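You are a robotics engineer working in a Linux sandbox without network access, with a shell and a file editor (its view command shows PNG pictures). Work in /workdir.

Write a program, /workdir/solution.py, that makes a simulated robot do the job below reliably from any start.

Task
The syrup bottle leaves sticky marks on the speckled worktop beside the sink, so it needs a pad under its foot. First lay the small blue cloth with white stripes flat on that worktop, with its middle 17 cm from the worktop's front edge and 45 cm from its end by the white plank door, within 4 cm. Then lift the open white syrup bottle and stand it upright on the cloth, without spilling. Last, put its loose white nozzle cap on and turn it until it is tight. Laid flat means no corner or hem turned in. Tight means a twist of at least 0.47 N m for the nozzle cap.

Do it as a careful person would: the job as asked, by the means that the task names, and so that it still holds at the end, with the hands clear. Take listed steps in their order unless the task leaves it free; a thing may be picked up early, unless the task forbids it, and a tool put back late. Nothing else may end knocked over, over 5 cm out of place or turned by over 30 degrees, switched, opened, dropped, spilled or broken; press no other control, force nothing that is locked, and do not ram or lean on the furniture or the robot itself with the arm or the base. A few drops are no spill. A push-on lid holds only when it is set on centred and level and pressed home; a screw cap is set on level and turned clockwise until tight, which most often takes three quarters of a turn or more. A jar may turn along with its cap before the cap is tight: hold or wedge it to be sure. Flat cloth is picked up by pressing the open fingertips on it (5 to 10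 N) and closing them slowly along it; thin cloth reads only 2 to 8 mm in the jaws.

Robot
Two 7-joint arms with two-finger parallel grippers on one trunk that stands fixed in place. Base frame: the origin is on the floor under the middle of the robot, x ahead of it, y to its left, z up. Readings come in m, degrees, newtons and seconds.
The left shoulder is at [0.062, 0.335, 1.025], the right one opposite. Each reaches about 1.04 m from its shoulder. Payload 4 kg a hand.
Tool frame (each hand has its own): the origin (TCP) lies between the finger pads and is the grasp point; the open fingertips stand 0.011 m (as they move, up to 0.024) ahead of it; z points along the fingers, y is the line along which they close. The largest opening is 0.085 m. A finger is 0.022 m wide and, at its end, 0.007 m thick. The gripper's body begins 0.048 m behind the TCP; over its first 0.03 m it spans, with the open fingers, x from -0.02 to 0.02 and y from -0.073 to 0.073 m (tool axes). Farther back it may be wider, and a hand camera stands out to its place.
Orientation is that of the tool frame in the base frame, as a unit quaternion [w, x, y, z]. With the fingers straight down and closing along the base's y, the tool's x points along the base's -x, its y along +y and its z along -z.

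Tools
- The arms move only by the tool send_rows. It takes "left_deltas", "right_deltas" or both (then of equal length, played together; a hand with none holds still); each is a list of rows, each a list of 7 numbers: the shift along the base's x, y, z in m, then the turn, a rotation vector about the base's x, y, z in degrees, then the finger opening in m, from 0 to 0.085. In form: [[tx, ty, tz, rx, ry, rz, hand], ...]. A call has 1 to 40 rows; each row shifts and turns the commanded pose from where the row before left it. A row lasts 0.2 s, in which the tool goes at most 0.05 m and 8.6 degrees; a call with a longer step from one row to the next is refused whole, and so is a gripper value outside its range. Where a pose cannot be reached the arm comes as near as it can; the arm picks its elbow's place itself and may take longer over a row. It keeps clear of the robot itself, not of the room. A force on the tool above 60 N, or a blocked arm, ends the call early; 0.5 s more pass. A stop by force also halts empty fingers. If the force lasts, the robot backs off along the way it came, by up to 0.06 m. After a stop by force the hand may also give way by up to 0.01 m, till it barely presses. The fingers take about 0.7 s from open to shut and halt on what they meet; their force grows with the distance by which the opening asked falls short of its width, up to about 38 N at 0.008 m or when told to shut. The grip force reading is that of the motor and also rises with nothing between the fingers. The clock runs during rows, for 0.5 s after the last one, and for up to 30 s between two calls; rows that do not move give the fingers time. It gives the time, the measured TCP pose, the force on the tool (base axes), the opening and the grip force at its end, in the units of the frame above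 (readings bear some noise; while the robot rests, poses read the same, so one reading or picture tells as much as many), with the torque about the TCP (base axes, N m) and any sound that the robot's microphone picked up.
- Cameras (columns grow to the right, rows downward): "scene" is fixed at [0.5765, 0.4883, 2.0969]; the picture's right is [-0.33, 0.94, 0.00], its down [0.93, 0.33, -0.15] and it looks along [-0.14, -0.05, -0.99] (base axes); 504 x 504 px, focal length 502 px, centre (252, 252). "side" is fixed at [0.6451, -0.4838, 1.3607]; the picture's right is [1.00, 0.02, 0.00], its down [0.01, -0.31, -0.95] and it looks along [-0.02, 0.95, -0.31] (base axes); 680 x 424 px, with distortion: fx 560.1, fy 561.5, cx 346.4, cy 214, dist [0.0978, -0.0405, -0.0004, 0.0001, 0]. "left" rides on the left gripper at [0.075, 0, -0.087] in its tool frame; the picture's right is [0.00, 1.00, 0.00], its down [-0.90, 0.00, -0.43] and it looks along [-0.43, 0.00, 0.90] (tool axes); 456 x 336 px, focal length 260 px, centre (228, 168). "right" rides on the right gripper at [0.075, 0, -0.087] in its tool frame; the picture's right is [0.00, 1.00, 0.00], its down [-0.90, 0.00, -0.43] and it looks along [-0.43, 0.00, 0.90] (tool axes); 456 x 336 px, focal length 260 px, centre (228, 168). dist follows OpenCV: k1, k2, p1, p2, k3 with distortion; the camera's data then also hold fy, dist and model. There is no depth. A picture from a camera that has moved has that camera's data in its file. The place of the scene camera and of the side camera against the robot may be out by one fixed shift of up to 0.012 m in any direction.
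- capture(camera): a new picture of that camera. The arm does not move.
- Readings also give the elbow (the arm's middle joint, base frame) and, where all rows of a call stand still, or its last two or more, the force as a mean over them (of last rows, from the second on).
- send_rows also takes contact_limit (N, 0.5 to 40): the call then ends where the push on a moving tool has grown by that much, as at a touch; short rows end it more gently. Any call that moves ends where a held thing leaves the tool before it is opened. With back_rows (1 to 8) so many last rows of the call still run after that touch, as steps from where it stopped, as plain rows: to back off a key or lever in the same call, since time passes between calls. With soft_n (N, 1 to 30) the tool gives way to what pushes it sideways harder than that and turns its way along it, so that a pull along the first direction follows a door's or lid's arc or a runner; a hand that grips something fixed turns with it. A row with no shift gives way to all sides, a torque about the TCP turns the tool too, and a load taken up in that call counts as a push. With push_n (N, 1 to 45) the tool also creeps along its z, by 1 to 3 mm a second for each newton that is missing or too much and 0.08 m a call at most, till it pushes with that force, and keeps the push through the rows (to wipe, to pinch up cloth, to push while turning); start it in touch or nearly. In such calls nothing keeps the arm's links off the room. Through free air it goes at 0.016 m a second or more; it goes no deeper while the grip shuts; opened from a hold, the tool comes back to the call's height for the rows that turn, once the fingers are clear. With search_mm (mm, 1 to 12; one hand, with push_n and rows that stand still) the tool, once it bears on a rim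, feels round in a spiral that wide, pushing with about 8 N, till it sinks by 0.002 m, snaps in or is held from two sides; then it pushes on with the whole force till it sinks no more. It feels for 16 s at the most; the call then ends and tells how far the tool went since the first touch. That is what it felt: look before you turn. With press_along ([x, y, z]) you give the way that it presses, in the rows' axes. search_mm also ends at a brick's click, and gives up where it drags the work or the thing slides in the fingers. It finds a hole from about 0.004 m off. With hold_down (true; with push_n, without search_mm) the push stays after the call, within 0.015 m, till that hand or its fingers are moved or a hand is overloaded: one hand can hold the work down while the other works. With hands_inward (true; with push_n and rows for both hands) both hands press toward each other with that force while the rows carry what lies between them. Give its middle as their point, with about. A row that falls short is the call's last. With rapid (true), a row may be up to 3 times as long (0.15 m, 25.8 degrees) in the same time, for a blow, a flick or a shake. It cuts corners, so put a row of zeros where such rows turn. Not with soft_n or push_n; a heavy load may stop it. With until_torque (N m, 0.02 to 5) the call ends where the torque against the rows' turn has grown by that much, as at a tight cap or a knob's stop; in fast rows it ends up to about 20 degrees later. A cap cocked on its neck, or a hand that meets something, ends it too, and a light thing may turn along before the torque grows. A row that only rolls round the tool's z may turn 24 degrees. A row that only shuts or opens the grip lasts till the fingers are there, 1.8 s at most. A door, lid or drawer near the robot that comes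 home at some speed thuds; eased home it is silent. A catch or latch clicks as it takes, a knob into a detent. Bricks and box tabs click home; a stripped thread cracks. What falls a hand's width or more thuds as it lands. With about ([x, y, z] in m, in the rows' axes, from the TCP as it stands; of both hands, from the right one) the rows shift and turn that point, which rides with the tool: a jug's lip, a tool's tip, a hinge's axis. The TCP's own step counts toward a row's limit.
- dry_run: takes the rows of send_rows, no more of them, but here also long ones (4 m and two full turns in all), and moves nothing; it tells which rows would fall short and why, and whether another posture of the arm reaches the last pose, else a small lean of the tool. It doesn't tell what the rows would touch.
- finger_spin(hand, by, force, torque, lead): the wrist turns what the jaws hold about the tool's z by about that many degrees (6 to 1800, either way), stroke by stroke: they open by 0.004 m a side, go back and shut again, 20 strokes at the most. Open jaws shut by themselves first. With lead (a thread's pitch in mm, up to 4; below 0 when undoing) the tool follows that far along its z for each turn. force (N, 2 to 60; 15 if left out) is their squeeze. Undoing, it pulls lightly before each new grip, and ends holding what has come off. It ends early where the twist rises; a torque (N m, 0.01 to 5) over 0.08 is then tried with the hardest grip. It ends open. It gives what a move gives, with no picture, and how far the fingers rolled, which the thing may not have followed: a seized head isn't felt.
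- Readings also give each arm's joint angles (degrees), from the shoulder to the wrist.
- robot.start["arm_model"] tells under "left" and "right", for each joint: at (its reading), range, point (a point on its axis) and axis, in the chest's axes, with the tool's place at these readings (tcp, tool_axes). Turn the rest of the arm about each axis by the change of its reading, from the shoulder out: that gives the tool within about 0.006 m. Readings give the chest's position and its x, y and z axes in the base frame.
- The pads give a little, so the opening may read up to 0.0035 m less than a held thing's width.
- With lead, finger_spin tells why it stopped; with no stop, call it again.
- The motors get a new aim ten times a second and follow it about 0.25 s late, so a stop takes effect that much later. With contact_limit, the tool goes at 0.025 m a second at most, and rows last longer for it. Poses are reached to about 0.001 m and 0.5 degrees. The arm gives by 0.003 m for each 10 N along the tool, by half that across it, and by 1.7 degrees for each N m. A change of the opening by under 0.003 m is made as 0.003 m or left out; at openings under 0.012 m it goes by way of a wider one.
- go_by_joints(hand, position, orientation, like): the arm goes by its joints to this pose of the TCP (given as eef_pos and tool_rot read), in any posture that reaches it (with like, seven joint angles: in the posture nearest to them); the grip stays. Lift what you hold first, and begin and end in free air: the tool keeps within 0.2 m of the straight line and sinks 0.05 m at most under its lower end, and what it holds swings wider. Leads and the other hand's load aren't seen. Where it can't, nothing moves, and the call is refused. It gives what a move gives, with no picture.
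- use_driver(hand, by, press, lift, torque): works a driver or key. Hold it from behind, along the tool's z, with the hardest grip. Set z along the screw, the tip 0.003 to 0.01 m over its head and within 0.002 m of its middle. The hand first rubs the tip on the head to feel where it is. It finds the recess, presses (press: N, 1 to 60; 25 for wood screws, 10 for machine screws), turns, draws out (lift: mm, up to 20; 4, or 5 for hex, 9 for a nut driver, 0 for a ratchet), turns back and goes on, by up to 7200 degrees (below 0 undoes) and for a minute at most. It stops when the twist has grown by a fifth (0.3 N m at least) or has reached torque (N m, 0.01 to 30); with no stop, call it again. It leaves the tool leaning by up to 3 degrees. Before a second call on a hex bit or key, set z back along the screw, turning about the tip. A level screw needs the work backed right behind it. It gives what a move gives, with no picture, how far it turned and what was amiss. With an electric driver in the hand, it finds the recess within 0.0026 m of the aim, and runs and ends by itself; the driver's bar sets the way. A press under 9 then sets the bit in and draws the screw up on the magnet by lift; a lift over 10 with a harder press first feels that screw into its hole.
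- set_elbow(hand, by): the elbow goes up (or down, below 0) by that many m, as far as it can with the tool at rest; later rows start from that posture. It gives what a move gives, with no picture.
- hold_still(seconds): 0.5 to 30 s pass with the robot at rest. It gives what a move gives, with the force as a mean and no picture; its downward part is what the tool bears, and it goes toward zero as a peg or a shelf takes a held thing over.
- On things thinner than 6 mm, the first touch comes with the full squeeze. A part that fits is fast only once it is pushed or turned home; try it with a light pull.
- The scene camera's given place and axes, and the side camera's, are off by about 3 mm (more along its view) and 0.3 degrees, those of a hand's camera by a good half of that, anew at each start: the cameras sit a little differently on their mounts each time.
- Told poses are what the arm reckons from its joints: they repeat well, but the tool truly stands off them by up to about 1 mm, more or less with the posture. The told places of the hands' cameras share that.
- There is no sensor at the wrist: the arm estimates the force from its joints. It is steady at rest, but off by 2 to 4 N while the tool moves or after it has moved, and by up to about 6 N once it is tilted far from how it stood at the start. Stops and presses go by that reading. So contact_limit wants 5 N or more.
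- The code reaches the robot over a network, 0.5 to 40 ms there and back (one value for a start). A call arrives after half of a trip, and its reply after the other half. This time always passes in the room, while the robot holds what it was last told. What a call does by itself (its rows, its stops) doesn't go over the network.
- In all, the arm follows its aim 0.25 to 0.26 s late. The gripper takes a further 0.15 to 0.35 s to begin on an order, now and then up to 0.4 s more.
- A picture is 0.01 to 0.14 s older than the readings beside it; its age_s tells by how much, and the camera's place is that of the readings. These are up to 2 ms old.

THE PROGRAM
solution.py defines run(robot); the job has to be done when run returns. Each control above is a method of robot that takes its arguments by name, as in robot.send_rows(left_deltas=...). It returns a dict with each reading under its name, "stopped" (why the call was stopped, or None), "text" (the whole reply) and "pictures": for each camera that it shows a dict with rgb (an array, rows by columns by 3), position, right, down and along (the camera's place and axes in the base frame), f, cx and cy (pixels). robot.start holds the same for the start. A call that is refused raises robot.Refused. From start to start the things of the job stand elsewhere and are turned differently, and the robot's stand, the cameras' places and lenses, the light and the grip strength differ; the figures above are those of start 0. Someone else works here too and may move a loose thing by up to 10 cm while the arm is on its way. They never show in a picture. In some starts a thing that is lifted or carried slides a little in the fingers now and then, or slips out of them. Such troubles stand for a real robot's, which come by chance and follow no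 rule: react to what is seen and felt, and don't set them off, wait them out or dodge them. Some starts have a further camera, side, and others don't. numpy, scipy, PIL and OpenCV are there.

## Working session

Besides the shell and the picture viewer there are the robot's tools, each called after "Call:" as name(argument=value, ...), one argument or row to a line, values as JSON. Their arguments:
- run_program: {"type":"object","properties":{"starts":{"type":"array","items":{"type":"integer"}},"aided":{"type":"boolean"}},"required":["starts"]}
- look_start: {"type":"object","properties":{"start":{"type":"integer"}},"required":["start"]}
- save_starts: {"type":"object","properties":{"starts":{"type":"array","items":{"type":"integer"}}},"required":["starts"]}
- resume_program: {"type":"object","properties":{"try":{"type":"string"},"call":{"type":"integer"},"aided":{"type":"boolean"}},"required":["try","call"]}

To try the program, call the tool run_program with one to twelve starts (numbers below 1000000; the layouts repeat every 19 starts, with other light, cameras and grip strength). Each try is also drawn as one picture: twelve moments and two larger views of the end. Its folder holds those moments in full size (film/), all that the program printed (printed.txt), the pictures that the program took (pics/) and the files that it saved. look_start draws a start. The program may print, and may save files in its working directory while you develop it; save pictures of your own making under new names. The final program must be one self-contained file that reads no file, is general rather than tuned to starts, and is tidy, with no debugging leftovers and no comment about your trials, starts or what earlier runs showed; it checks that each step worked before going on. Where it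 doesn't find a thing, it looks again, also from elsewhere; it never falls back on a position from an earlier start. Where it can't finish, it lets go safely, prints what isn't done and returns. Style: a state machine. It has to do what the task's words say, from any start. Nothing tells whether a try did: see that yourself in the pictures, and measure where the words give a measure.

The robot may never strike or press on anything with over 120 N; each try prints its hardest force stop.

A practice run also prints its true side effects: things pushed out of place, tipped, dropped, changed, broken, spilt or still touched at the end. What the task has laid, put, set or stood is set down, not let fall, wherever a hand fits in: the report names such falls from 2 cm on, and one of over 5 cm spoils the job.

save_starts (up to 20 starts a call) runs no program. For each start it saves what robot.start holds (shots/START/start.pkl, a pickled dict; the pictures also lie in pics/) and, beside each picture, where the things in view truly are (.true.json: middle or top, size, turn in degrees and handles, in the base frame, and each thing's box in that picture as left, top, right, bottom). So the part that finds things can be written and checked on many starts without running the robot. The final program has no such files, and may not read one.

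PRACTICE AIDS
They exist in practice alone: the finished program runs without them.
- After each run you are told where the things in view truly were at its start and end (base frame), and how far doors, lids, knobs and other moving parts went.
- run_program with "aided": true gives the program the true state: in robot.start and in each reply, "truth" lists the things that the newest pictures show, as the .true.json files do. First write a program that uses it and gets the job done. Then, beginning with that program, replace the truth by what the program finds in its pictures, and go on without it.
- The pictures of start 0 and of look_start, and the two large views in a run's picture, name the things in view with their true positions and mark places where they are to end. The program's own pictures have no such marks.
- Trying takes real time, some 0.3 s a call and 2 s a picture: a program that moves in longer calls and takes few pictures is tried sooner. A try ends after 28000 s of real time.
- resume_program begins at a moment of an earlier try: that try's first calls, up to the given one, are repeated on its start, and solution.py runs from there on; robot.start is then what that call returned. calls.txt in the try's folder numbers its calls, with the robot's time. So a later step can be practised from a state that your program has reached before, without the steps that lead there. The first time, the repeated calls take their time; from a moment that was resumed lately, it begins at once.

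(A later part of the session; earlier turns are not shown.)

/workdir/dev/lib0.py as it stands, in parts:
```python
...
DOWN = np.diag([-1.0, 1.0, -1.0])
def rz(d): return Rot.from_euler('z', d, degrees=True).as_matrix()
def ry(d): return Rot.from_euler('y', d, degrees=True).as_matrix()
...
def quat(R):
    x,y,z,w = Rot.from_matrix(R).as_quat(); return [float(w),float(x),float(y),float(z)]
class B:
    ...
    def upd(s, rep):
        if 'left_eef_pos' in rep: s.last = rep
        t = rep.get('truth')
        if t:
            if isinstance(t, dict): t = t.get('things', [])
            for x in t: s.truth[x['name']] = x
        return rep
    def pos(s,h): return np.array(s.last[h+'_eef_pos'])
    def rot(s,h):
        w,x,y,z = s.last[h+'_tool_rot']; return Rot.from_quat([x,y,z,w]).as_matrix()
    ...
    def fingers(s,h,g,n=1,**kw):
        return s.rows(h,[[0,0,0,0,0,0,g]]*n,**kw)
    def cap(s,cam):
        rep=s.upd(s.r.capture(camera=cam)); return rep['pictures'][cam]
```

Call:
resume_program(
  try="005_start0",
  call=48,
  aided=true,
)

```text
start 0: the program ran to its end; ended at 127 s after 15 calls; force stops 0; side effects: syrup strawberry is still touched; syrup strawberry/cap is still touched; picture: runs/006_start0/film.png
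truly, at the start (base frame, m): dish cloth middle [0.753, 0.447, 0.911], its own corners [[0.691, 0.515, 0.913], [0.688, 0.39, 0.912], [0.813, 0.382, 0.911], [0.815, 0.507, 0.912]], 100% lying open; left counter worktop top [0.688, 0.568, 0.91], turned -90.0 degrees; syrup bottle middle [0.631, 0.625, 0.983], turned -29.0 degrees; nozzle cap middle [0.53, 0.31, 0.94], turned 90.0 degrees; tap spout middle [0.85, -0.079, 1.182], turned to 0.0 degrees (shut 0.0, open 60.0)
truly, at the end (base frame, m): dish cloth middle [0.56, 0.467, 0.911], its own corners [[0.497, 0.534, 0.913], [0.496, 0.409, 0.912], [0.621, 0.402, 0.911], [0.622, 0.527, 0.912]], 100% lying open; left counter worktop top [0.688, 0.568, 0.91], turned -90.0 degrees; syrup bottle middle [0.559, 0.466, 0.984], turned 48.0 degrees; nozzle cap middle [0.559, 0.466, 1.07], turned 83.0 degrees
truly, parts that move: tap spout turns from 0 (shut) to 60 (open) degrees: 0 at the start, 0 to 0 on the way, 0 at the end
 [0.085, 0.053, 0.146], 'yaw': 57.0, 'tilt': 0, 'foot_top_z': [0.911, 1.057]} {'name': 'nozzle cap', 'centre': [0.559, 0.465, 1.07], 'size': [0.034, 0.034, 0.06], 'yaw': 96.0, 'tilt': 0, 'foot_top_z': [1.04, 1.1]}
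grip: t=120.0 p=[0.5587, 0.4658, 1.0662] q=[-0.001, 0.966, 0.259, 0.0] F=[1.2, -0.1, -3.3] T=[0.07, 0.24, -0.05] w=0.0345 g=38.0 J=[-5.2, 29.1, 18.5, 64.8, -8.8, 87.4, -8.1] stop=None
   r: t=120.0 p=[0.5541, 0.4563, 0.9709] q=[-0.314, 0.668, 0.377, 0.559] F=[-1.4, 0.4, -1.7] T=[0.27, -0.31, -0.43] w=0.0497 g=36.4 J=[71.1, 65.4, 31.0, 65.4, -167.3, 29.6, 141.8] stop=None
turn: t=120.9 p=[0.5587, 0.4661, 1.0663] q=[-0.001, 0.968, 0.25, 0.0] F=[2.6, 0.3, -1.3] T=[-0.23, 0.42, 0.5] w=0.0345 g=37.4 J=[-5.4, 29.1, 18.3, 64.8, -8.7, 87.4, -7.0] stop=None
[0.21, -0.32, -1.01]
turn: t=121.8 p=[0.5586, 0.4661, 1.0662] q=[0.001, 0.973, 0.231, -0.001] F=[1.4, -0.7, -1.5] T=[0.03, 0.24, 0.61] w=0.0345 g=37.9 J=[-5.7, 29.1, 17.7, 64.8, -8.6, 87.4, -5.0] stop=None
[0.2, -0.31, -1.1]
turn: t=122.7 p=[0.5588, 0.4662, 1.0662] q=[0.001, 0.977, 0.215, 0.0] F=[1.4, -0.8, -3.0] T=[-0.02, 0.23, 0.68] w=0.0345 g=37.4 J=[-6.0, 29.1, 17.3, 64.7, -8.4, 87.3, -3.2] stop=None
[0.19, -0.33, -1.16]
turn: t=123.6 p=[0.5589, 0.4658, 1.0663] q=[0.001, 0.98, 0.197, 0.0] F=[1.8, -0.6, -0.2] T=[-0.07, 0.31, 0.65] w=0.0345 g=37.5 J=[-6.2, 29.1, 16.8, 64.7, -8.2, 87.3, -1.3] stop=None
[0.17, -0.32, -1.23]
turn: t=124.5 p=[0.5589, 0.4661, 1.0662] q=[0.001, 0.983, 0.185, -0.001] F=[0.6, -0.8, -1.9] T=[0.12, 0.04, 0.76] w=0.0345 g=37.6 J=[-6.4, 29.1, 16.5, 64.7, -8.1, 87.3, 0.0] stop=None
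[0.28, -0.32, -1.42]
turn: t=125.4 p=[0.5589, 0.4663, 1.0662] q=[0.002, 0.986, 0.168, -0.001] F=[1.5, -0.7, -2.0] T=[-0.05, 0.17, 0.91] w=0.0345 g=38.1 J=[-6.7, 29.1, 16.0, 64.7, -7.9, 87.3, 1.9] stop=None
[0.15, -0.41, -1.37]
turn: t=126.3 p=[0.5589, 0.4662, 1.0662] q=[0.002, 0.988, 0.152, -0.001] F=[1.3, 0.3, -1.3] T=[-0.11, 0.31, 0.83] w=0.0345 g=37.6 J=[-7.0, 29.1, 15.6, 64.6, -7.7, 87.3, 3.6] stop=None
[0.15, -0.39, -1.36]
turn: t=127.2 p=[0.559, 0.4663, 1.0663] q=[0.002, 0.991, 0.136, -0.001] F=[0.3, 1.1, -1.7] T=[-0.24, 0.08, 0.87] w=0.0345 g=37.9 J=[-7.2, 29.1, 15.2, 64.6, -7.5, 87.3, 5.4] stop=None
[0.14, -0.39, -1.36]
{'name': 'syrup bottle', 'centre': [0.559, 0.466, 0.984], 'size': [0.085, 0.053, 0.146], 'yaw': 48.0, 'tilt': 0, 'foot_top_z': [0.911, 1.057]} {'name': 'nozzle cap', 'centre': [0.559, 0.466, 1.07], 'size': [0.034, 0.034, 0.06], 'yaw': 83.0, 'tilt': 0, 'foot_top_z': [1.04, 1.1]}
```

```bash
cd /workdir/runs/006_start0; head -9 printed.txt | sed 's/q=\[[^]]*\]//' | cut -c1-520
```

```text
s: t=64.2 p=[0.5587, 0.4662, 1.0688]  F=[0.6, -0.4, 4.8] T=[0.01, 0.53, 0.09] w=0.034 g=37.4 J=[-7.1, 28.8, 15.1, 64.6, -7.2, 87.3, 50.3] stop=None
spin: t=105.8 p=[0.5586, 0.4658, 1.0659]  F=[3.1, -0.7, -1.7] T=[0.0, 0.42, 0.02] w=0.0513 g=0.1 J=[-4.6, 29.1, 19.7, 65.1, -9.5, 87.2, -12.0] stop=the twist at the wrist rose to the torque asked for
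   r: t=105.8 p=[0.5536, 0.4567, 0.971]  F=[-2.5, 2.1, -1.9] T=[0.23, -0.46, -0.63] w=0.0497 g=36.3 J=[71.2, 65.4, 31.0, 65.4, -167.3, 29.6, 141.8] stop=the twist at the wrist rose to the torque asked for
    ['fingers rolled: 339.0', 'strokes: 5', 'stopped: the twist at the wrist rose to the torque asked for']
{'name': 'syrup bottle', 'centre': [0.558, 0.466, 0.984], 'size': [0.085, 0.053, 0.146], 'yaw': 60.0, 'tilt': 0, 'foot_top_z': [0.911, 1.057]} {'name': 'nozzle cap', 'centre': [0.559, 0.465, 1.07], 'size': [0.034, 0.034, 0.06], 'yaw': 101.0, 'tilt': 0, 'foot_top_z': [1.04, 1.1]}
spin: t=117.9 p=[0.5588, 0.4656, 1.0661]  F=[1.3, -0.1, -3.7] T=[0.01, 0.17, -0.03] w=0.0513 g=0.1 J=[-5.2, 29.1, 18.5, 64.9, -8.9, 87.3, -8.0] stop=the twist at the wrist rose to the torque asked for
   r: t=117.9 p=[0.554, 0.4563, 0.9709]  F=[-1.6, 0.6, -1.7] T=[0.23, -0.35, -0.48] w=0.0497 g=36.6 J=[71.2, 65.4, 31.0, 65.4, -167.3, 29.6, 141.8] stop=the twist at the wrist rose to the torque asked for
    ['fingers rolled: 1.0', 'strokes: 2', 'stopped: the twist at the wrist rose to the torque asked for']
{'name': 'syrup bottle', 'centre': [0.559, 0.465, 0.984], 'size': [0.085, 0.053, 0.146], 'yaw': 57.0, 'tilt': 0, 'foot_top_z': [0.911, 1.057]} {'name': 'nozzle cap', 'centre': [0.559, 0.465, 1.07], 'size': [0.034, 0.034, 0.06], 'yaw': 96.0, 'tilt': 0, 'foot_top_z': [1.04, 1.1]}
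```

```bash
cd /workdir/dev; cat > e6.py <<'EOF'
from scipy.spatial.transform import Rotation
def hand_R(az,tilt): return rz(az)@ry(-tilt)@rz(180)@DOWN
def euler(R):
    a,t,r=Rotation.from_matrix(R@(rz(180)@DOWN).T).as_euler('ZYX',degrees=True)
    return np.array([(a+150)%360-150,-t,r])
CAM=np.array([0.075,0,-0.087])
class C(B):
    def go(s,h,p,az=None,tilt=0,grip=None,step=0.04,astep=8,**kw):
        p0=s.pos(h); R0=s.rot(h); e0=euler(R0); e1=e0 if az is None else np.array([az,tilt,0.])
        p=np.array(p,float)
        n=max(1,int(np.ceil(max(np.linalg.norm(p-p0)/step,np.linalg.norm(e1-e0)/astep))))
        g=s.grip[h] if grip is None else grip
        rows=[]
        for i in range(1,n+1):
            e=e0+(e1-e0)*i/n
            R=Rotation.from_euler('ZYX',[e[0],-e[1],e[2]],degrees=True).as_matrix()@rz(180)@DOWN
            rows.append([*((p-p0)/n),*Rotation.from_matrix(R@R0.T).as_rotvec(degrees=True),g]); R0=R
        for i in range(0,n,40):
            rep=s.rows(h,rows[i:i+40],**kw)
            ex=[k for k in rep['text'].split('\n') if not k.startswith(('left_','right_','chest','time','left joints allow','right joints allow'))]
            if ex and 'changed by as much' not in ex[0]: print('   !',rep['time_s'],ex)
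            if rep['stopped']: break
        return rep
    def look(s,tag,cam='left'):
        old={k:np.array(v['centre']) for k,v in s.truth.items() if 'centre' in v}
        pic=s.cap(cam)
        s.log.append(dict(tag=tag,cam=cam,pic=pic,truth=dict(s.truth),state={k:v for k,v in s.last.items() if k not in('pictures','truth','text')}))
        for k in old:
            d=np.array(s.truth[k]['centre'])-old[k]
            if np.linalg.norm(d)>0.003 and k not in s.moving: print(f'   MOVED {k} by {d} seen at {tag} t={s.last["time_s"]}', s.truth[k].get('yaw'), s.truth[k].get('tilt'))
    def T(s,k): return np.array(s.truth[k]['centre'])
    def inhand(s,k,tag):
        t=s.truth[k]; print('  ',tag,'t',s.last['time_s'],'inhand',(s.rot('left').T@(s.T(k)-s.pos('left'))*1000).round(1),'tilt',t['tilt'],'foot',t['foot_top_z'][0],'w',s.last['left_gripper_width'],'g',s.last['left_grasp_force'])
CL,BO,CA='dish cloth','syrup bottle','nozzle cap'
def run(robot):
    b=C(robot); b.log=[]; b.moving=set()
    try: job(b,robot)
    finally: pickle.dump(b.log,open('log.pkl','wb'))
def job(b,robot):
    b.go('left',[0.42,0.60,1.26],90,28); b.look('survey1')
    b.go('left',[0.45,0.42,1.26],0,35); b.look('survey2')
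    b.cap('scene')
    top=b.truth['left counter worktop']['top']; goal=np.array([top[0]-0.298+0.17, top[1]+0.348-0.45])
    if np.linalg.norm(b.T(BO)[:2]-goal)<0.14: goal[1]-=0.018
    cl=b.T(CL)
    b.go('left',[cl[0]-0.07,cl[1],1.10],0,25); b.look('cloth'); cl=b.T(CL)
    b.go('left',[cl[0]-0.035,cl[1],1.0],0,0,grip=0.06); b.look('cloth_low'); cl=b.T(CL)
    b.go('left',[cl[0]-0.035,cl[1],0.945],0,0)
    b.go('left',[cl[0]-0.035,cl[1],0.92],step=0.004,contact_limit=5)
    b.rows('left',[[0,0,0,0,0,0,0.06]]*3,push_n=4)
    d=(goal-cl[:2])/22
    b.rows('left',[[d[0],d[1],0,0,0,0,0.06]]*22,push_n=4)
    b.go('left',b.pos('left')+[0,0,0.03],step=0.01)
    b.go('left',[*b.pos('left')[:2],1.10],grip=0.085); b.moving={CL}
    b.go('left',[goal[0]-0.06,goal[1],1.10],0,15); b.look('cloth_after'); b.moving=set()
    print('cloth err',(b.T(CL)[:2]-goal),b.truth[CL]['lies_open']); goal=b.T(CL)[:2]
    for k in range(3):
        bo=b.T(BO); az=np.degrees(np.arctan2(bo[1]-0.335,bo[0]-0.062)); R=hand_R(az,30)
        p=np.array([bo[0],bo[1],0.91+0.1325])-0.0238*R[:,2]
        b.go('left',p+[0,0,0.065],az,30,grip=0.085); b.look('bottle')
        if np.linalg.norm(b.T(BO)-bo)<0.002: break
    b.go('left',p,az,30,step=0.01,grip=0.06); b.look('bottle_at')
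    b.fingers('left',0.0); b.moving={BO}; b.look('bottle_grip'); b.inhand(BO,'grip'); yaw=b.truth[BO]['yaw']
    b.go('left',b.pos('left')+[0,0,0.025],step=0.005); b.look('bottle_lift'); b.inhand(BO,'lift')
    al=np.degrees(np.arctan2(goal[1]+0.335,goal[0]-0.062)); dy=(al-yaw+90)%180-90
    R2=hand_R(az+dy,30); p2=np.array([goal[0],goal[1],0.911+0.1325+0.025])-0.0238*R2[:,2]
    b.go('left',p2,az+dy,30,step=0.012,astep=5); b.look('bottle_carried'); b.inhand(BO,'carried')
    b.go('left',p2-[0,0,0.035],step=0.003,contact_limit=5); b.look('bottle_set'); b.inhand(BO,'set')
    b.fingers('left',0.06)
    b.go('left',b.pos('left')+[0,0,0.065],step=0.02,grip=0.085); b.look('bottle_after'); b.moving=set()
    for a in (150,-30):
        bo=b.T(BO); R=hand_R(a,0); p=np.array([bo[0],bo[1],1.20])-R@(CAM-[0.015,0,0])
        b.go('left',p,a,0); b.look('neck_cal')
    for k in range(3):
        ca=b.T(CA); p=np.array([ca[0],ca[1],1.19])-R@(CAM-[0.03,0,0])
        b.go('left',p,a,0); b.look('cap_high'); ca=b.T(CA)
        p=np.array([ca[0],ca[1],1.08])-R@(CAM-[0.015,0,0])
        b.go('left',p,a,0,grip=0.06); b.look('cap')
        if np.linalg.norm(b.T(CA)-ca)<0.002: break
    b.go('left',[ca[0],ca[1],p[2]],a,0)
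    b.go('left',[ca[0],ca[1],0.9365],a,0,step=0.015); b.look('cap_at')
    b.fingers('left',0.0); b.moving={CA}; b.look('cap_grip'); b.inhand(CA,'cgrip')
    b.go('left',b.pos('left')+[0,0,0.03],step=0.015); b.look('cap_lift'); b.inhand(CA,'clift')
    b.go('left',[ca[0],ca[1],1.115],step=0.03); b.look('cap_up'); b.inhand(CA,'cup')
    bo=b.T(BO); al=b.truth[BO]['yaw']%180
    p=np.array([bo[0],bo[1],1.20])-R@(CAM-[0.015,0,0])
    b.go('left',p,a,0); b.look('neck_free'); b.inhand(CA,'cover')
    Rr=hand_R(al,80); pr=np.array([bo[0],bo[1],0.91+0.06])-0.008*Rr[:,2]; pre=pr-0.09*Rr[:,2]
    rep=b.upd(robot.go_by_joints(hand='right',position=list(pre+[0,0,0.07]),orientation=quat(Rr),like=[55,50,0,90,0,-40,0])); print('RJ',rep['right_joint angles'],rep['stopped'])
    b.go('right',pre,al,80); b.look('hold_pre','right')
    b.go('right',pr,al,80,step=0.015)
    b.rows('right',[[0,0,0,0,0,0,g] for g in (0.075,0.065,0.058,0.052)]); b.fingers('right',0.0); print('RJ',b.last['right_joint angles'],b.last['right_gripper_width'],b.last['right_grasp_force'])
    b.look('neck'); b.inhand(CA,'cneck')
    if b.last['left_gripper_width']<0.02: return
    bo=b.T(BO); ca=b.T(CA)
    p=b.pos('left')+[*(bo-ca)[:2],0]; b.go('left',p); p[2]=0.911+0.146+0.0265+0.008
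    b.go('left',p,a,0,step=0.01); b.look('above'); b.inhand(CA,'cabove')
    b.go('left',p-[0,0,0.03],step=0.002,contact_limit=5); b.look('seated'); b.inhand(CA,'cseat')
    rep=b.upd(robot.finger_spin(hand='left',by=720,force=20,torque=0.6,lead=4)); print([k for k in rep['text'].split('\n') if not k.startswith(('left_','right_','chest','time'))]); b.look('spun'); b.inhand(CA,'cspun')
    b.fingers('left',0.07); b.go('left',b.pos('left')+[0,0,0.09],step=0.02)
    b.fingers('right',0.085); b.go('right',pre-0.03*Rr[:,2],step=0.02); b.look('end','right'); b.look('end')
EOF
cat lib0.py e6.py > ../solution.py
```

```text
(no output)
```

Call:
run_program(
  starts=[1,2,3,4,5,6],
  aided=true,
)

```text
start 1: the program ran to its end; ended at 126 s after 71 calls; force stops 0; side effects: none; picture: runs/007_start1/film.png
truly, at the start (base frame, m): dish cloth middle [0.654, 0.397, 0.911], its own corners [[0.591, 0.465, 0.913], [0.589, 0.34, 0.912], [0.713, 0.331, 0.911], [0.716, 0.457, 0.912]], 100% lying open; left counter worktop top [0.588, 0.518, 0.91], turned -90.0 degrees; syrup bottle middle [0.455, 0.571, 0.983], turned -73.0 degrees; nozzle cap middle [0.43, 0.26, 0.94], turned 90.0 degrees; tap spout middle [0.75, -0.129, 1.182], turned to 0.0 degrees (shut 0.0, open 60.0); plug middle [0.822, 0.061, 0.926], turned -90.0 degrees
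truly, at the end (base frame, m): dish cloth middle [0.459, 0.417, 0.911], its own corners [[0.397, 0.484, 0.913], [0.395, 0.359, 0.912], [0.519, 0.351, 0.911], [0.521, 0.476, 0.912]], 100% lying open; left counter worktop top [0.588, 0.518, 0.91], turned -90.0 degrees; syrup bottle middle [0.462, 0.416, 0.984], turned -121.0 degrees; nozzle cap middle [0.461, 0.416, 1.07], turned 94.0 degrees
truly, parts that move: tap spout turns from 0 (shut) to 60 (open) degrees: 0 at the start, 0 to 0 on the way, 0 at the end; second light switch rocker turns from -7 (shut) to 7 (open) degrees: 7 at the start, 7 to 7 on the way, 7 at the end; light switch rocker turns from -7 (shut) to 7 (open) degrees: 7 at the start, 7 to 7 on the way, 7 at the end; fridge switch rocker turns from -7 (shut) to 7 (open) degrees: 7 at the start, 7 to 7 on the way, 7 at the end
cloth err [-0.001  0.001] 1.0
   grip t 26.2 inhand [-28.9   0.2  74.6] tilt 0 foot 0.91 w 0.026 g 31.6
   lift t 27.7 inhand [-29.8   0.2  74.5] tilt 0 foot 0.935 w 0.026 g 32.2
   carried t 30.8 inhand [-31.7   0.1  80. ] tilt 0 foot 0.931 w 0.026 g 32.1
   set t 33.4 inhand [-32.5  -0.2  79.3] tilt 0 foot 0.911 w 0.026 g 31.7
   cgrip t 52.4 inhand [ 0.4  0.6 -3.8] tilt 0 foot 0.91 w 0.0343 g 32.2
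   clift t 53.6 inhand [ 0.2  0.5 -4.2] tilt 0 foot 0.941 w 0.0343 g 31.5
   cup t 55.3 inhand [-0.2  0.1 -3.8] tilt 0 foot 1.088 w 0.0343 g 31.8
   cover t 57.5 inhand [ 0.8 -0.  -3.6] tilt 0 foot 1.087 w 0.0343 g 31.7
RJ [58.7, 37.5, -5.5, 105.1, -4.3, -42.7, 6.0] None
RJ [59.3, 54.3, -5.1, 87.7, -3.2, -42.1, 6.2] 0.0491 31.3
   cneck t 72.8 inhand [ 0.9  0.1 -3.9] tilt 0 foot 1.087 w 0.0343 g 31.7
   cabove t 75.6 inhand [-0.2  0.1 -4.4] tilt 0 foot 1.065 w 0.0343 g 31.7
   cseat t 79.0 inhand [ 0.3  0.2 -4.2] tilt 0 foot 1.044 w 0.0343 g 32.6
['fingers rolled: 338.0', 'strokes: 5', 'stopped: the twist at the wrist rose to the torque asked for']
   cspun t 120.1 inhand [ 0.1 -0.3 -3.3] tilt 0 foot 1.04 w 0.0512 g 0.1

start 2: the program ran to its end; ended at 133 s after 71 calls; force stops 0; side effects: none; picture: runs/007_start2/film.png
truly, at the start (base frame, m): dish cloth middle [0.704, 0.447, 0.911], its own corners [[0.641, 0.515, 0.913], [0.639, 0.39, 0.912], [0.763, 0.381, 0.911], [0.766, 0.507, 0.912]], 100% lying open; left counter worktop top [0.638, 0.568, 0.91], turned -90.0 degrees; syrup bottle middle [0.636, 0.721, 0.983], turned 110.0 degrees; nozzle cap middle [0.48, 0.31, 0.94], turned 90.0 degrees; tap spout middle [0.8, -0.079, 1.182], turned to 0.0 degrees (shut 0.0, open 60.0)
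truly, at the end (base frame, m): dish cloth middle [0.509, 0.467, 0.911], its own corners [[0.447, 0.534, 0.913], [0.445, 0.409, 0.912], [0.569, 0.401, 0.911], [0.571, 0.527, 0.912]], 100% lying open; left counter worktop top [0.638, 0.568, 0.91], turned -90.0 degrees; syrup bottle middle [0.508, 0.468, 0.984], turned 55.0 degrees; nozzle cap middle [0.508, 0.468, 1.07], turned 92.0 degrees
truly, parts that move: tap spout turns from 0 (shut) to 60 (open) degrees: 0 at the start, 0 to 0 on the way, 0 at the end; second light switch rocker turns from -7 (shut) to 7 (open) degrees: 7 at the start, 7 to 7 on the way, 7 at the end; light switch rocker turns from -7 (shut) to 7 (open) degrees: 7 at the start, 7 to 7 on the way, 7 at the end; fridge switch rocker turns from -7 (shut) to 7 (open) degrees: 7 at the start, 7 to 7 on the way, 7 at the end
cloth err [0.    0.001] 1.0
   grip t 30.2 inhand [-29.7  -0.2  74.7] tilt 0 foot 0.91 w 0.0261 g 41.2
   lift t 31.9 inhand [-30.5   0.1  75. ] tilt 0 foot 0.935 w 0.0261 g 40.9
   carried t 37.2 inhand [-30.3  -0.5  75. ] tilt 1 foot 0.934 w 0.0261 g 40.9
   set t 39.9 inhand [-29.8  -0.7  75.7] tilt 1 foot 0.91 w 0.0261 g 40.6
   cgrip t 59.8 inhand [ 0.2 -0.6 -3.5] tilt 0 foot 0.91 w 0.0343 g 41.1
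   clift t 61.0 inhand [-0.1 -0.1 -3.7] tilt 0 foot 0.94 w 0.0343 g 40.9
   cup t 63.3 inhand [-0.4  0.3 -3.8] tilt 0 foot 1.088 w 0.0343 g 41.0
   cover t 64.8 inhand [ 0.1 -0.2 -4. ] tilt 0 foot 1.086 w 0.0343 g 40.8
RJ [57.2, 43.7, -4.7, 90.6, 0.0, -33.9, 3.6] None
RJ [57.8, 60.8, -4.8, 70.3, 0.8, -30.7, 3.4] 0.0492 39.7
   cneck t 79.4 inhand [-0.1  0.2 -3.9] tilt 0 foot 1.086 w 0.0343 g 40.9
   cabove t 83.0 inhand [-0.2 -0.1 -3.3] tilt 0 foot 1.065 w 0.0343 g 40.1
   cseat t 86.4 inhand [ 0.4 -0.3 -3.8] tilt 1 foot 1.044 w 0.0343 g 40.5
['fingers rolled: 343.0', 'strokes: 5', 'stopped: the twist at the wrist rose to the torque asked for']
   cspun t 126.8 inhand [ 0.8  0.3 -2.4] tilt 0 foot 1.04 w 0.0512 g 0.1

start 3: the program ran to its end; ended at 132 s after 71 calls; force stops 0; side effects: none; picture: runs/007_start3/film.png
truly, at the start (base frame, m): dish cloth middle [0.753, 0.447, 0.911], its own corners [[0.691, 0.515, 0.913], [0.688, 0.39, 0.912], [0.813, 0.382, 0.911], [0.815, 0.507, 0.912]], 100% lying open; left counter worktop top [0.688, 0.568, 0.91], turned -90.0 degrees; syrup bottle middle [0.592, 0.733, 0.983], turned -74.0 degrees; nozzle cap middle [0.53, 0.31, 0.94], turned 90.0 degrees; tap spout middle [0.85, -0.079, 1.182], turned to 0.0 degrees (shut 0.0, open 60.0)
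truly, at the end (base frame, m): dish cloth middle [0.56, 0.469, 0.911], its own corners [[0.496, 0.535, 0.913], [0.496, 0.41, 0.912], [0.621, 0.404, 0.911], [0.621, 0.529, 0.912]], 100% lying open; left counter worktop top [0.688, 0.568, 0.91], turned -90.0 degrees; syrup bottle middle [0.561, 0.467, 0.984], turned -126.0 degrees; nozzle cap middle [0.561, 0.468, 1.07], turned -16.0 degrees
truly, parts that move: tap spout turns from 0 (shut) to 60 (open) degrees: 0 at the start, 0 to 0 on the way, 0 at the end
cloth err [0.001 0.002] 1.0
   grip t 28.6 inhand [-29.3   0.8  75.8] tilt 0 foot 0.91 w 0.0269 g 37.9
   lift t 30.1 inhand [-29.    0.2  75.5] tilt 0 foot 0.935 w 0.0269 g 37.6
   carried t 35.0 inhand [-29.5  -0.2  75.6] tilt 1 foot 0.938 w 0.0269 g 37.7
   set t 37.9 inhand [-29.    0.1  75.4] tilt 0 foot 0.911 w 0.0265 g 37.6
   cgrip t 56.6 inhand [ 0.1  0.  -3.2] tilt 0 foot 0.91 w 0.0344 g 37.8
   clift t 58.5 inhand [ 0.7 -0.4 -3.6] tilt 0 foot 0.94 w 0.0344 g 37.8
   cup t 60.0 inhand [ 0.3 -0.4 -3.6] tilt 0 foot 1.089 w 0.0344 g 37.8
   cover t 62.2 inhand [ 0.2  0.1 -3.6] tilt 0 foot 1.086 w 0.034 g 37.5
RJ [52.8, 46.6, -8.5, 84.6, -2.9, -31.0, 8.4] None
RJ [54.7, 64.0, -7.3, 62.9, -3.0, -26.9, 9.0] 0.0491 37.1
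   cneck t 76.8 inhand [ 0.3  0.1 -2.8] tilt 0 foot 1.086 w 0.034 g 38.2
   cabove t 79.5 inhand [ 0.3 -0.7 -3.2] tilt 0 foot 1.065 w 0.034 g 37.9
   cseat t 81.6 inhand [ 0.1 -0.6 -3.4] tilt 0 foot 1.057 w 0.034 g 37.3
['fingers rolled: 432.0', 'strokes: 5', 'stopped: the twist at the wrist rose to the torque asked for']
   cspun t 125.5 inhand [ 0.1 -0.1  8.5] tilt 0 foot 1.04 w 0.0508 g 0.1

start 4: the program ran to its end; ended at 133 s after 71 calls; force stops 0; side effects: none; picture: runs/007_start4/film.png
truly, at the start (base frame, m): dish cloth middle [0.703, 0.397, 0.911], its own corners [[0.641, 0.465, 0.913], [0.638, 0.34, 0.912], [0.763, 0.332, 0.911], [0.765, 0.457, 0.912]], 100% lying open; left counter worktop top [0.638, 0.518, 0.91], turned -90.0 degrees; syrup bottle middle [0.486, 0.618, 0.983], turned 134.0 degrees; nozzle cap middle [0.48, 0.26, 0.94], turned 90.0 degrees; tap spout middle [0.8, -0.129, 1.182], turned to 0.0 degrees (shut 0.0, open 60.0)
truly, at the end (base frame, m): dish cloth middle [0.509, 0.417, 0.911], its own corners [[0.446, 0.484, 0.913], [0.444, 0.358, 0.912], [0.569, 0.351, 0.911], [0.571, 0.476, 0.912]], 100% lying open; left counter worktop top [0.638, 0.518, 0.91], turned -90.0 degrees; syrup bottle middle [0.508, 0.416, 0.984], turned 62.0 degrees; nozzle cap middle [0.508, 0.416, 1.07], turned 93.0 degrees
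truly, parts that move: tap spout turns from 0 (shut) to 60 (open) degrees: 0 at the start, 0 to 0 on the way, 0 at the end; second light switch rocker turns from -7 (shut) to 7 (open) degrees: 7 at the start, 7 to 7 on the way, 7 at the end; light switch rocker turns from -7 (shut) to 7 (open) degrees: 7 at the start, 7 to 7 on the way, 7 at the end; fridge switch rocker turns from -7 (shut) to 7 (open) degrees: 7 at the start, 7 to 7 on the way, 7 at the end
cloth err [-0.001  0.   ] 1.0
   grip t 30.5 inhand [-30.4  -0.1  74.8] tilt 0 foot 0.91 w 0.0264 g 35.0
   lift t 32.1 inhand [-29.8  -1.   74.6] tilt 0 foot 0.936 w 0.0264 g 34.6
   carried t 36.0 inhand [-30.3   0.9  74.6] tilt 0 foot 0.935 w 0.0264 g 34.9
   set t 38.7 inhand [-30.9   1.1  74.4] tilt 0 foot 0.911 w 0.0264 g 34.4
   cgrip t 59.7 inhand [ 0.4 -0.3 -3.4] tilt 0 foot 0.91 w 0.0343 g 34.8
   clift t 60.8 inhand [ 0.1 -0.7 -3.7] tilt 0 foot 0.941 w 0.0343 g 35.1
   cup t 62.3 inhand [ 0.4 -0.8 -3.7] tilt 0 foot 1.087 w 0.0343 g 34.9
   cover t 64.6 inhand [-0.3 -0.3 -3.6] tilt 0 foot 1.086 w 0.0343 g 34.9
RJ [54.1, 39.5, -5.9, 100.2, 1.3, -39.3, 2.8] None
RJ [56.4, 56.3, -3.8, 82.1, 0.8, -38.4, 2.8] 0.0496 33.8
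   cneck t 79.4 inhand [-0.3 -0.3 -3.5] tilt 0 foot 1.086 w 0.0343 g 35.0
   cabove t 81.6 inhand [-0.3 -0.4 -3.7] tilt 0 foot 1.066 w 0.0343 g 35.3
   cseat t 84.9 inhand [-0.4 -0.2 -3.5] tilt 0 foot 1.044 w 0.0343 g 34.6
['fingers rolled: 352.0', 'strokes: 5', 'stopped: the twist at the wrist rose to the torque asked for']
   cspun t 127.5 inhand [-1.2 -0.1 -2.3] tilt 0 foot 1.04 w 0.0512 g 0.0

start 5: the program ran to its end; ended at 133 s after 71 calls; force stops 0; side effects: none; picture: runs/007_start5/film.png
truly, at the start (base frame, m): dish cloth middle [0.753, 0.347, 0.911], its own corners [[0.691, 0.415, 0.913], [0.689, 0.29, 0.912], [0.813, 0.282, 0.911], [0.815, 0.407, 0.912]], 100% lying open; left counter worktop top [0.688, 0.468, 0.91], turned -90.0 degrees; syrup bottle middle [0.617, 0.628, 0.983], turned 45.0 degrees; nozzle cap middle [0.53, 0.21, 0.94], turned 90.0 degrees; tap spout middle [0.85, -0.179, 1.182], turned to 0.0 degrees (shut 0.0, open 60.0); second light switch rocker middle [0.383, 0.935, 1.243], turned to 7.0 degrees (shut -7.0, open 7.0); light switch rocker middle [0.356, 0.935, 1.243], turned to 7.0 degrees (shut -7.0, open 7.0)
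truly, at the end (base frame, m): dish cloth middle [0.561, 0.368, 0.911], its own corners [[0.498, 0.435, 0.913], [0.497, 0.31, 0.912], [0.622, 0.303, 0.911], [0.623, 0.428, 0.912]], 100% lying open; left counter worktop top [0.688, 0.468, 0.91], turned -90.0 degrees; syrup bottle middle [0.563, 0.366, 0.984], turned 51.0 degrees; nozzle cap middle [0.564, 0.366, 1.07], turned -52.0 degrees
truly, parts that move: tap spout turns from 0 (shut) to 60 (open) degrees: 0 at the start, 0 to 0 on the way, 0 at the end; second light switch rocker turns from -7 (shut) to 7 (open) degrees: 7 at the start, 7 to 7 on the way, 7 at the end; light switch rocker turns from -7 (shut) to 7 (open) degrees: 7 at the start, 7 to 7 on the way, 7 at the end; fridge switch rocker turns from -7 (shut) to 7 (open) degrees: 7 at the start, 7 to 7 on the way, 7 at the end
cloth err [0.002 0.001] 1.0
   grip t 29.1 inhand [-29.6  -0.3  75.1] tilt 0 foot 0.91 w 0.0264 g 33.9
   lift t 30.6 inhand [-29.7  -0.2  75.3] tilt 0 foot 0.935 w 0.0264 g 33.4
   carried t 35.8 inhand [-29.9  -0.1  75.2] tilt 1 foot 0.935 w 0.0264 g 33.9
   set t 38.5 inhand [-30.5  -0.2  75. ] tilt 1 foot 0.911 w 0.026 g 33.1
   cgrip t 58.3 inhand [-1.4  0.4 -3.2] tilt 0 foot 0.91 w 0.0343 g 33.7
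   clift t 59.4 inhand [-0.8 -0.1 -3.1] tilt 0 foot 0.94 w 0.0343 g 34.2
   cup t 61.1 inhand [-1.2 -0.1 -2.8] tilt 0 foot 1.088 w 0.0343 g 33.6
   cover t 62.6 inhand [-1.  -0.1 -3. ] tilt 0 foot 1.086 w 0.0343 g 33.8
RJ [50.4, 38.6, -7.1, 102.6, -5.5, -41.3, 8.1] None
RJ [51.2, 55.3, -6.4, 84.9, -4.1, -40.0, 8.1] 0.0491 32.0
   cneck t 77.7 inhand [-1.1 -0.2 -3. ] tilt 0 foot 1.086 w 0.0343 g 34.1
   cabove t 79.8 inhand [-1.6  0.6 -3.6] tilt 0 foot 1.065 w 0.0343 g 34.0
   cseat t 81.6 inhand [-1.4  0.8 -3.3] tilt 0 foot 1.057 w 0.0343 g 33.3
['fingers rolled: 442.0', 'strokes: 5', 'stopped: the twist at the wrist rose to the torque asked for']
   cspun t 126.2 inhand [-1.1 -0.6  8.7] tilt 0 foot 1.04 w 0.0508 g 0.0

start 6: the program ran to its end; ended at 127 s after 71 calls; force stops 0; side effects: none; picture: runs/007_start6/film.png
truly, at the start (base frame, m): dish cloth middle [0.653, 0.397, 0.911], its own corners [[0.591, 0.465, 0.913], [0.588, 0.34, 0.912], [0.713, 0.332, 0.911], [0.715, 0.457, 0.912]], 100% lying open; left counter worktop top [0.588, 0.518, 0.91], turned -90.0 degrees; syrup bottle middle [0.405, 0.558, 0.983], turned 161.0 degrees; nozzle cap middle [0.43, 0.26, 0.94], turned 90.0 degrees; tap spout middle [0.75, -0.129, 1.182], turned to 0.0 degrees (shut 0.0, open 60.0); plug middle [0.822, 0.061, 0.926], turned -90.0 degrees
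truly, at the end (base frame, m): dish cloth middle [0.461, 0.417, 0.911], its own corners [[0.398, 0.485, 0.913], [0.396, 0.36, 0.912], [0.52, 0.352, 0.911], [0.523, 0.477, 0.912]], 100% lying open; left counter worktop top [0.588, 0.518, 0.91], turned -90.0 degrees; syrup bottle middle [0.46, 0.419, 0.984], turned -119.0 degrees; nozzle cap middle [0.46, 0.419, 1.07], turned 95.0 degrees
truly, parts that move: tap spout turns from 0 (shut) to 60 (open) degrees: 0 at the start, 0 to 0 on the way, 0 at the end; fridge switch rocker turns from -7 (shut) to 7 (open) degrees: 7 at the start, 7 to 7 on the way, 7 at the end
cloth err [0.001 0.002] 1.0
   grip t 26.9 inhand [-29.2  -0.8  75.8] tilt 0 foot 0.91 w 0.0267 g 31.7
   lift t 28.4 inhand [-28.6  -0.7  75.5] tilt 0 foot 0.935 w 0.0267 g 31.6
   carried t 32.6 inhand [-28.5  -0.8  76.1] tilt 0 foot 0.935 w 0.0267 g 32.3
   set t 35.3 inhand [-28.5  -0.5  75.8] tilt 0 foot 0.911 w 0.0267 g 31.6
   cgrip t 51.8 inhand [ 0.9 -0.1 -4. ] tilt 0 foot 0.91 w 0.0344 g 31.8
   clift t 52.9 inhand [ 0.4 -0.3 -3.5] tilt 0 foot 0.94 w 0.0344 g 31.5
   cup t 54.5 inhand [ 1.  -0.5 -3.9] tilt 0 foot 1.089 w 0.0344 g 31.8
   cover t 56.8 inhand [ 1.6  0.2 -4. ] tilt 0 foot 1.087 w 0.0344 g 31.7
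RJ [58.4, 37.6, -4.9, 104.5, -1.0, -41.8, 3.9] None
RJ [59.0, 54.4, -4.7, 87.1, -0.4, -41.3, 4.2] 0.0496 30.3
   cneck t 72.4 inhand [ 1.6  0.2 -4. ] tilt 0 foot 1.087 w 0.0344 g 31.8
   cabove t 75.2 inhand [ 1.1  0.9 -3.7] tilt 0 foot 1.066 w 0.0344 g 32.0
   cseat t 78.7 inhand [ 1.5  0.2 -4.4] tilt 0 foot 1.044 w 0.0344 g 32.2
['fingers rolled: 351.0', 'strokes: 5', 'stopped: the twist at the wrist rose to the torque asked for']
   cspun t 120.8 inhand [-0.7  0.2 -2.9] tilt 0 foot 1.04 w 0.0512 g 0.0
```

```bash
cd /workdir/dev; cat > logs.py <<'EOF'
import pickle,glob,numpy as np,cv2
def load(pat='0*'):
    out={}
    for f in sorted(glob.glob(f'/workdir/runs/{pat}/log.pkl')):
        out[f.split('/')[-2]]=pickle.load(open(f,'rb'))
    return out
def sheet(ims,cols,out='/tmp/m.png',scale=1.0):
    ims=[cv2.resize(i,None,fx=scale,fy=scale,interpolation=cv2.INTER_AREA if scale<1 else cv2.INTER_CUBIC) for i in ims]
    ims=[i if i.ndim==3 else np.dstack([i]*3) for i in ims]
    h=max(i.shape[0] for i in ims); w=max(i.shape[1] for i in ims)
    M=np.zeros((h*((len(ims)+cols-1)//cols),w*cols,3),np.uint8)
    for k,i in enumerate(ims): M[(k//cols)*h:(k//cols)*h+i.shape[0],(k%cols)*w:(k%cols)*w+i.shape[1]]=np.clip(i,0,255)
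    cv2.imwrite(out,M[:,:,::-1])
EOF
python3 -c "
from logs import *
L=load('007*')
ims=[]
for r in ['007_start2','007_start6']:
    seen=set()
    for e in L[r]:
        if e['tag'] in('survey1','survey2','cloth','neck_cal','cap_high','cap','neck','above') and e['tag'] not in seen: ims.append(e['pic']['rgb']); seen.add(e['tag'])
sheet(ims,4,scale=0.9)"
```

```text
(no output)
```

View /tmp/m.png

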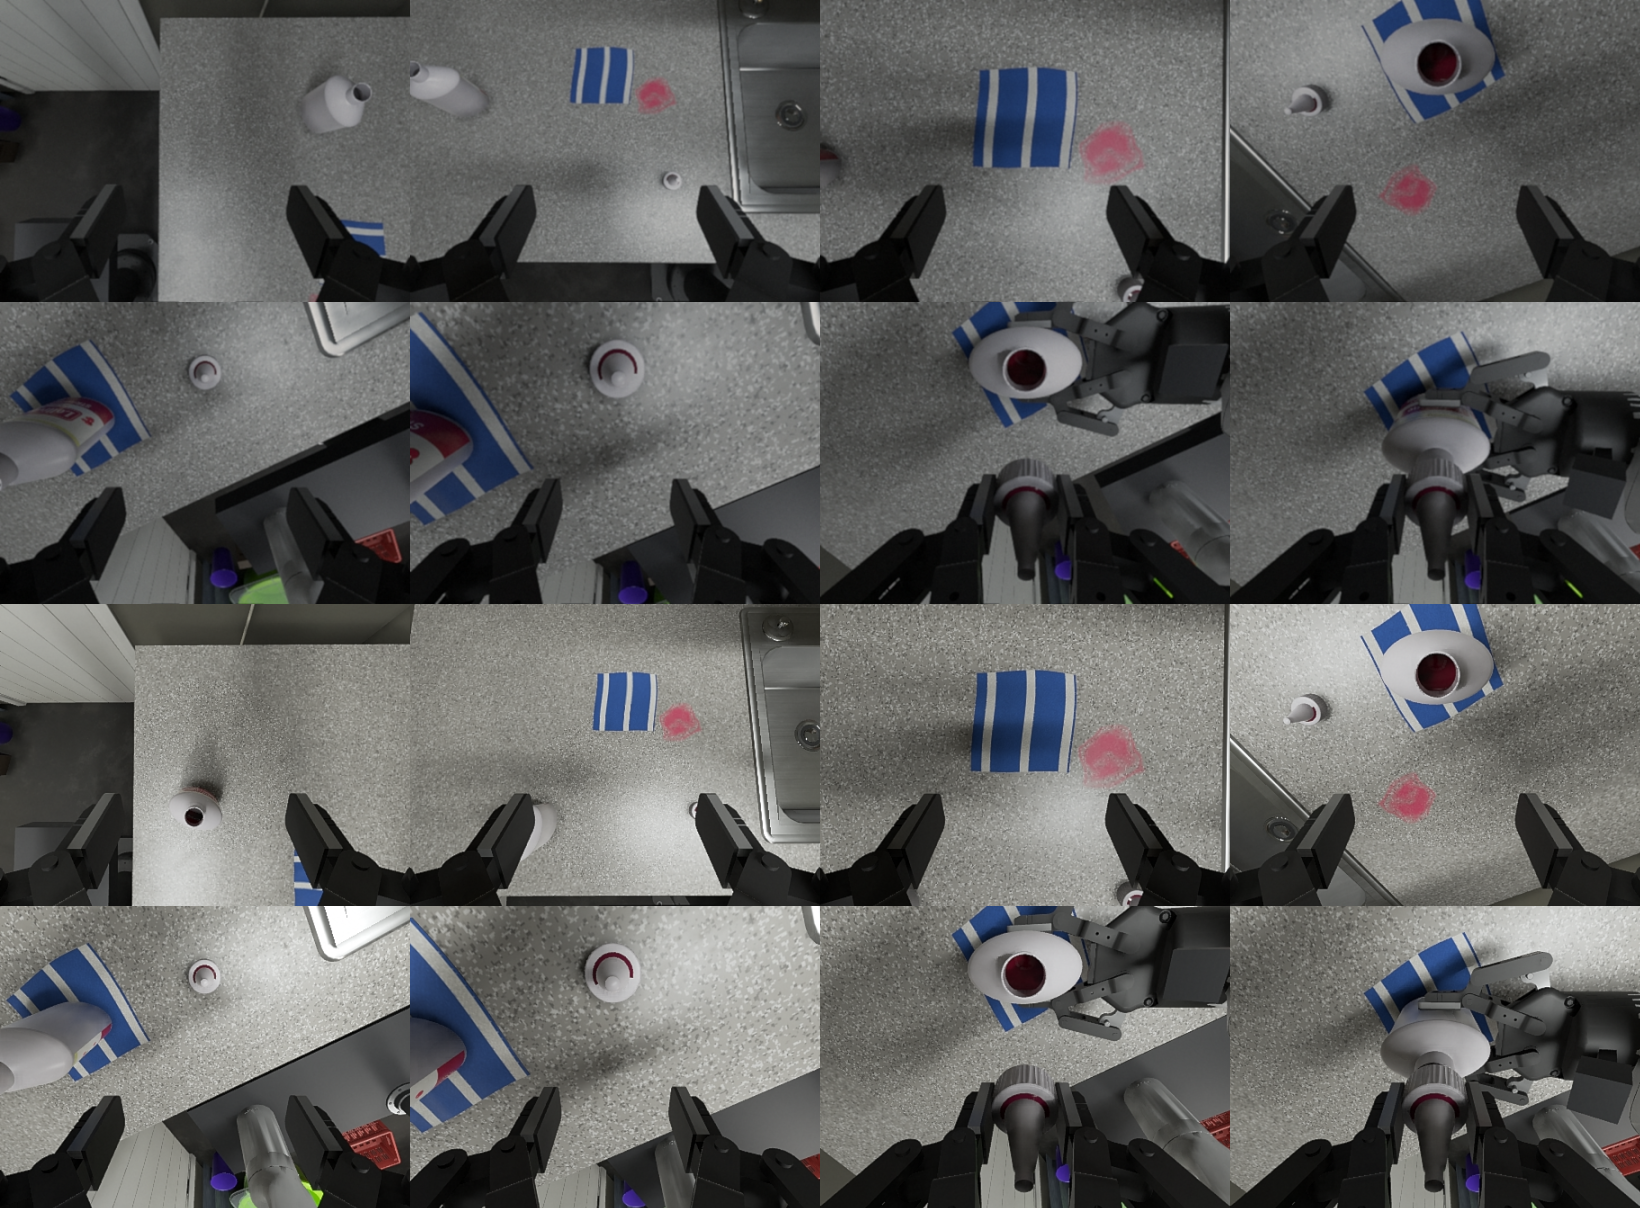

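```bash
cd /workdir/dev; cat > quiet.py <<'EOF'
import builtins
_LOG=open('log.txt','w')
def print(*a,**k): builtins.print(*a,**k,file=_LOG,flush=True)
EOF
sed -i "s/    b.cap('scene')/    b.go('left',[0.36,0.30,1.26],0,30); b.look('survey3'); b.cap('scene')/" e6.py
cat quiet.py lib0.py e6.py > ../solution.py
```

```text
(no output)
```

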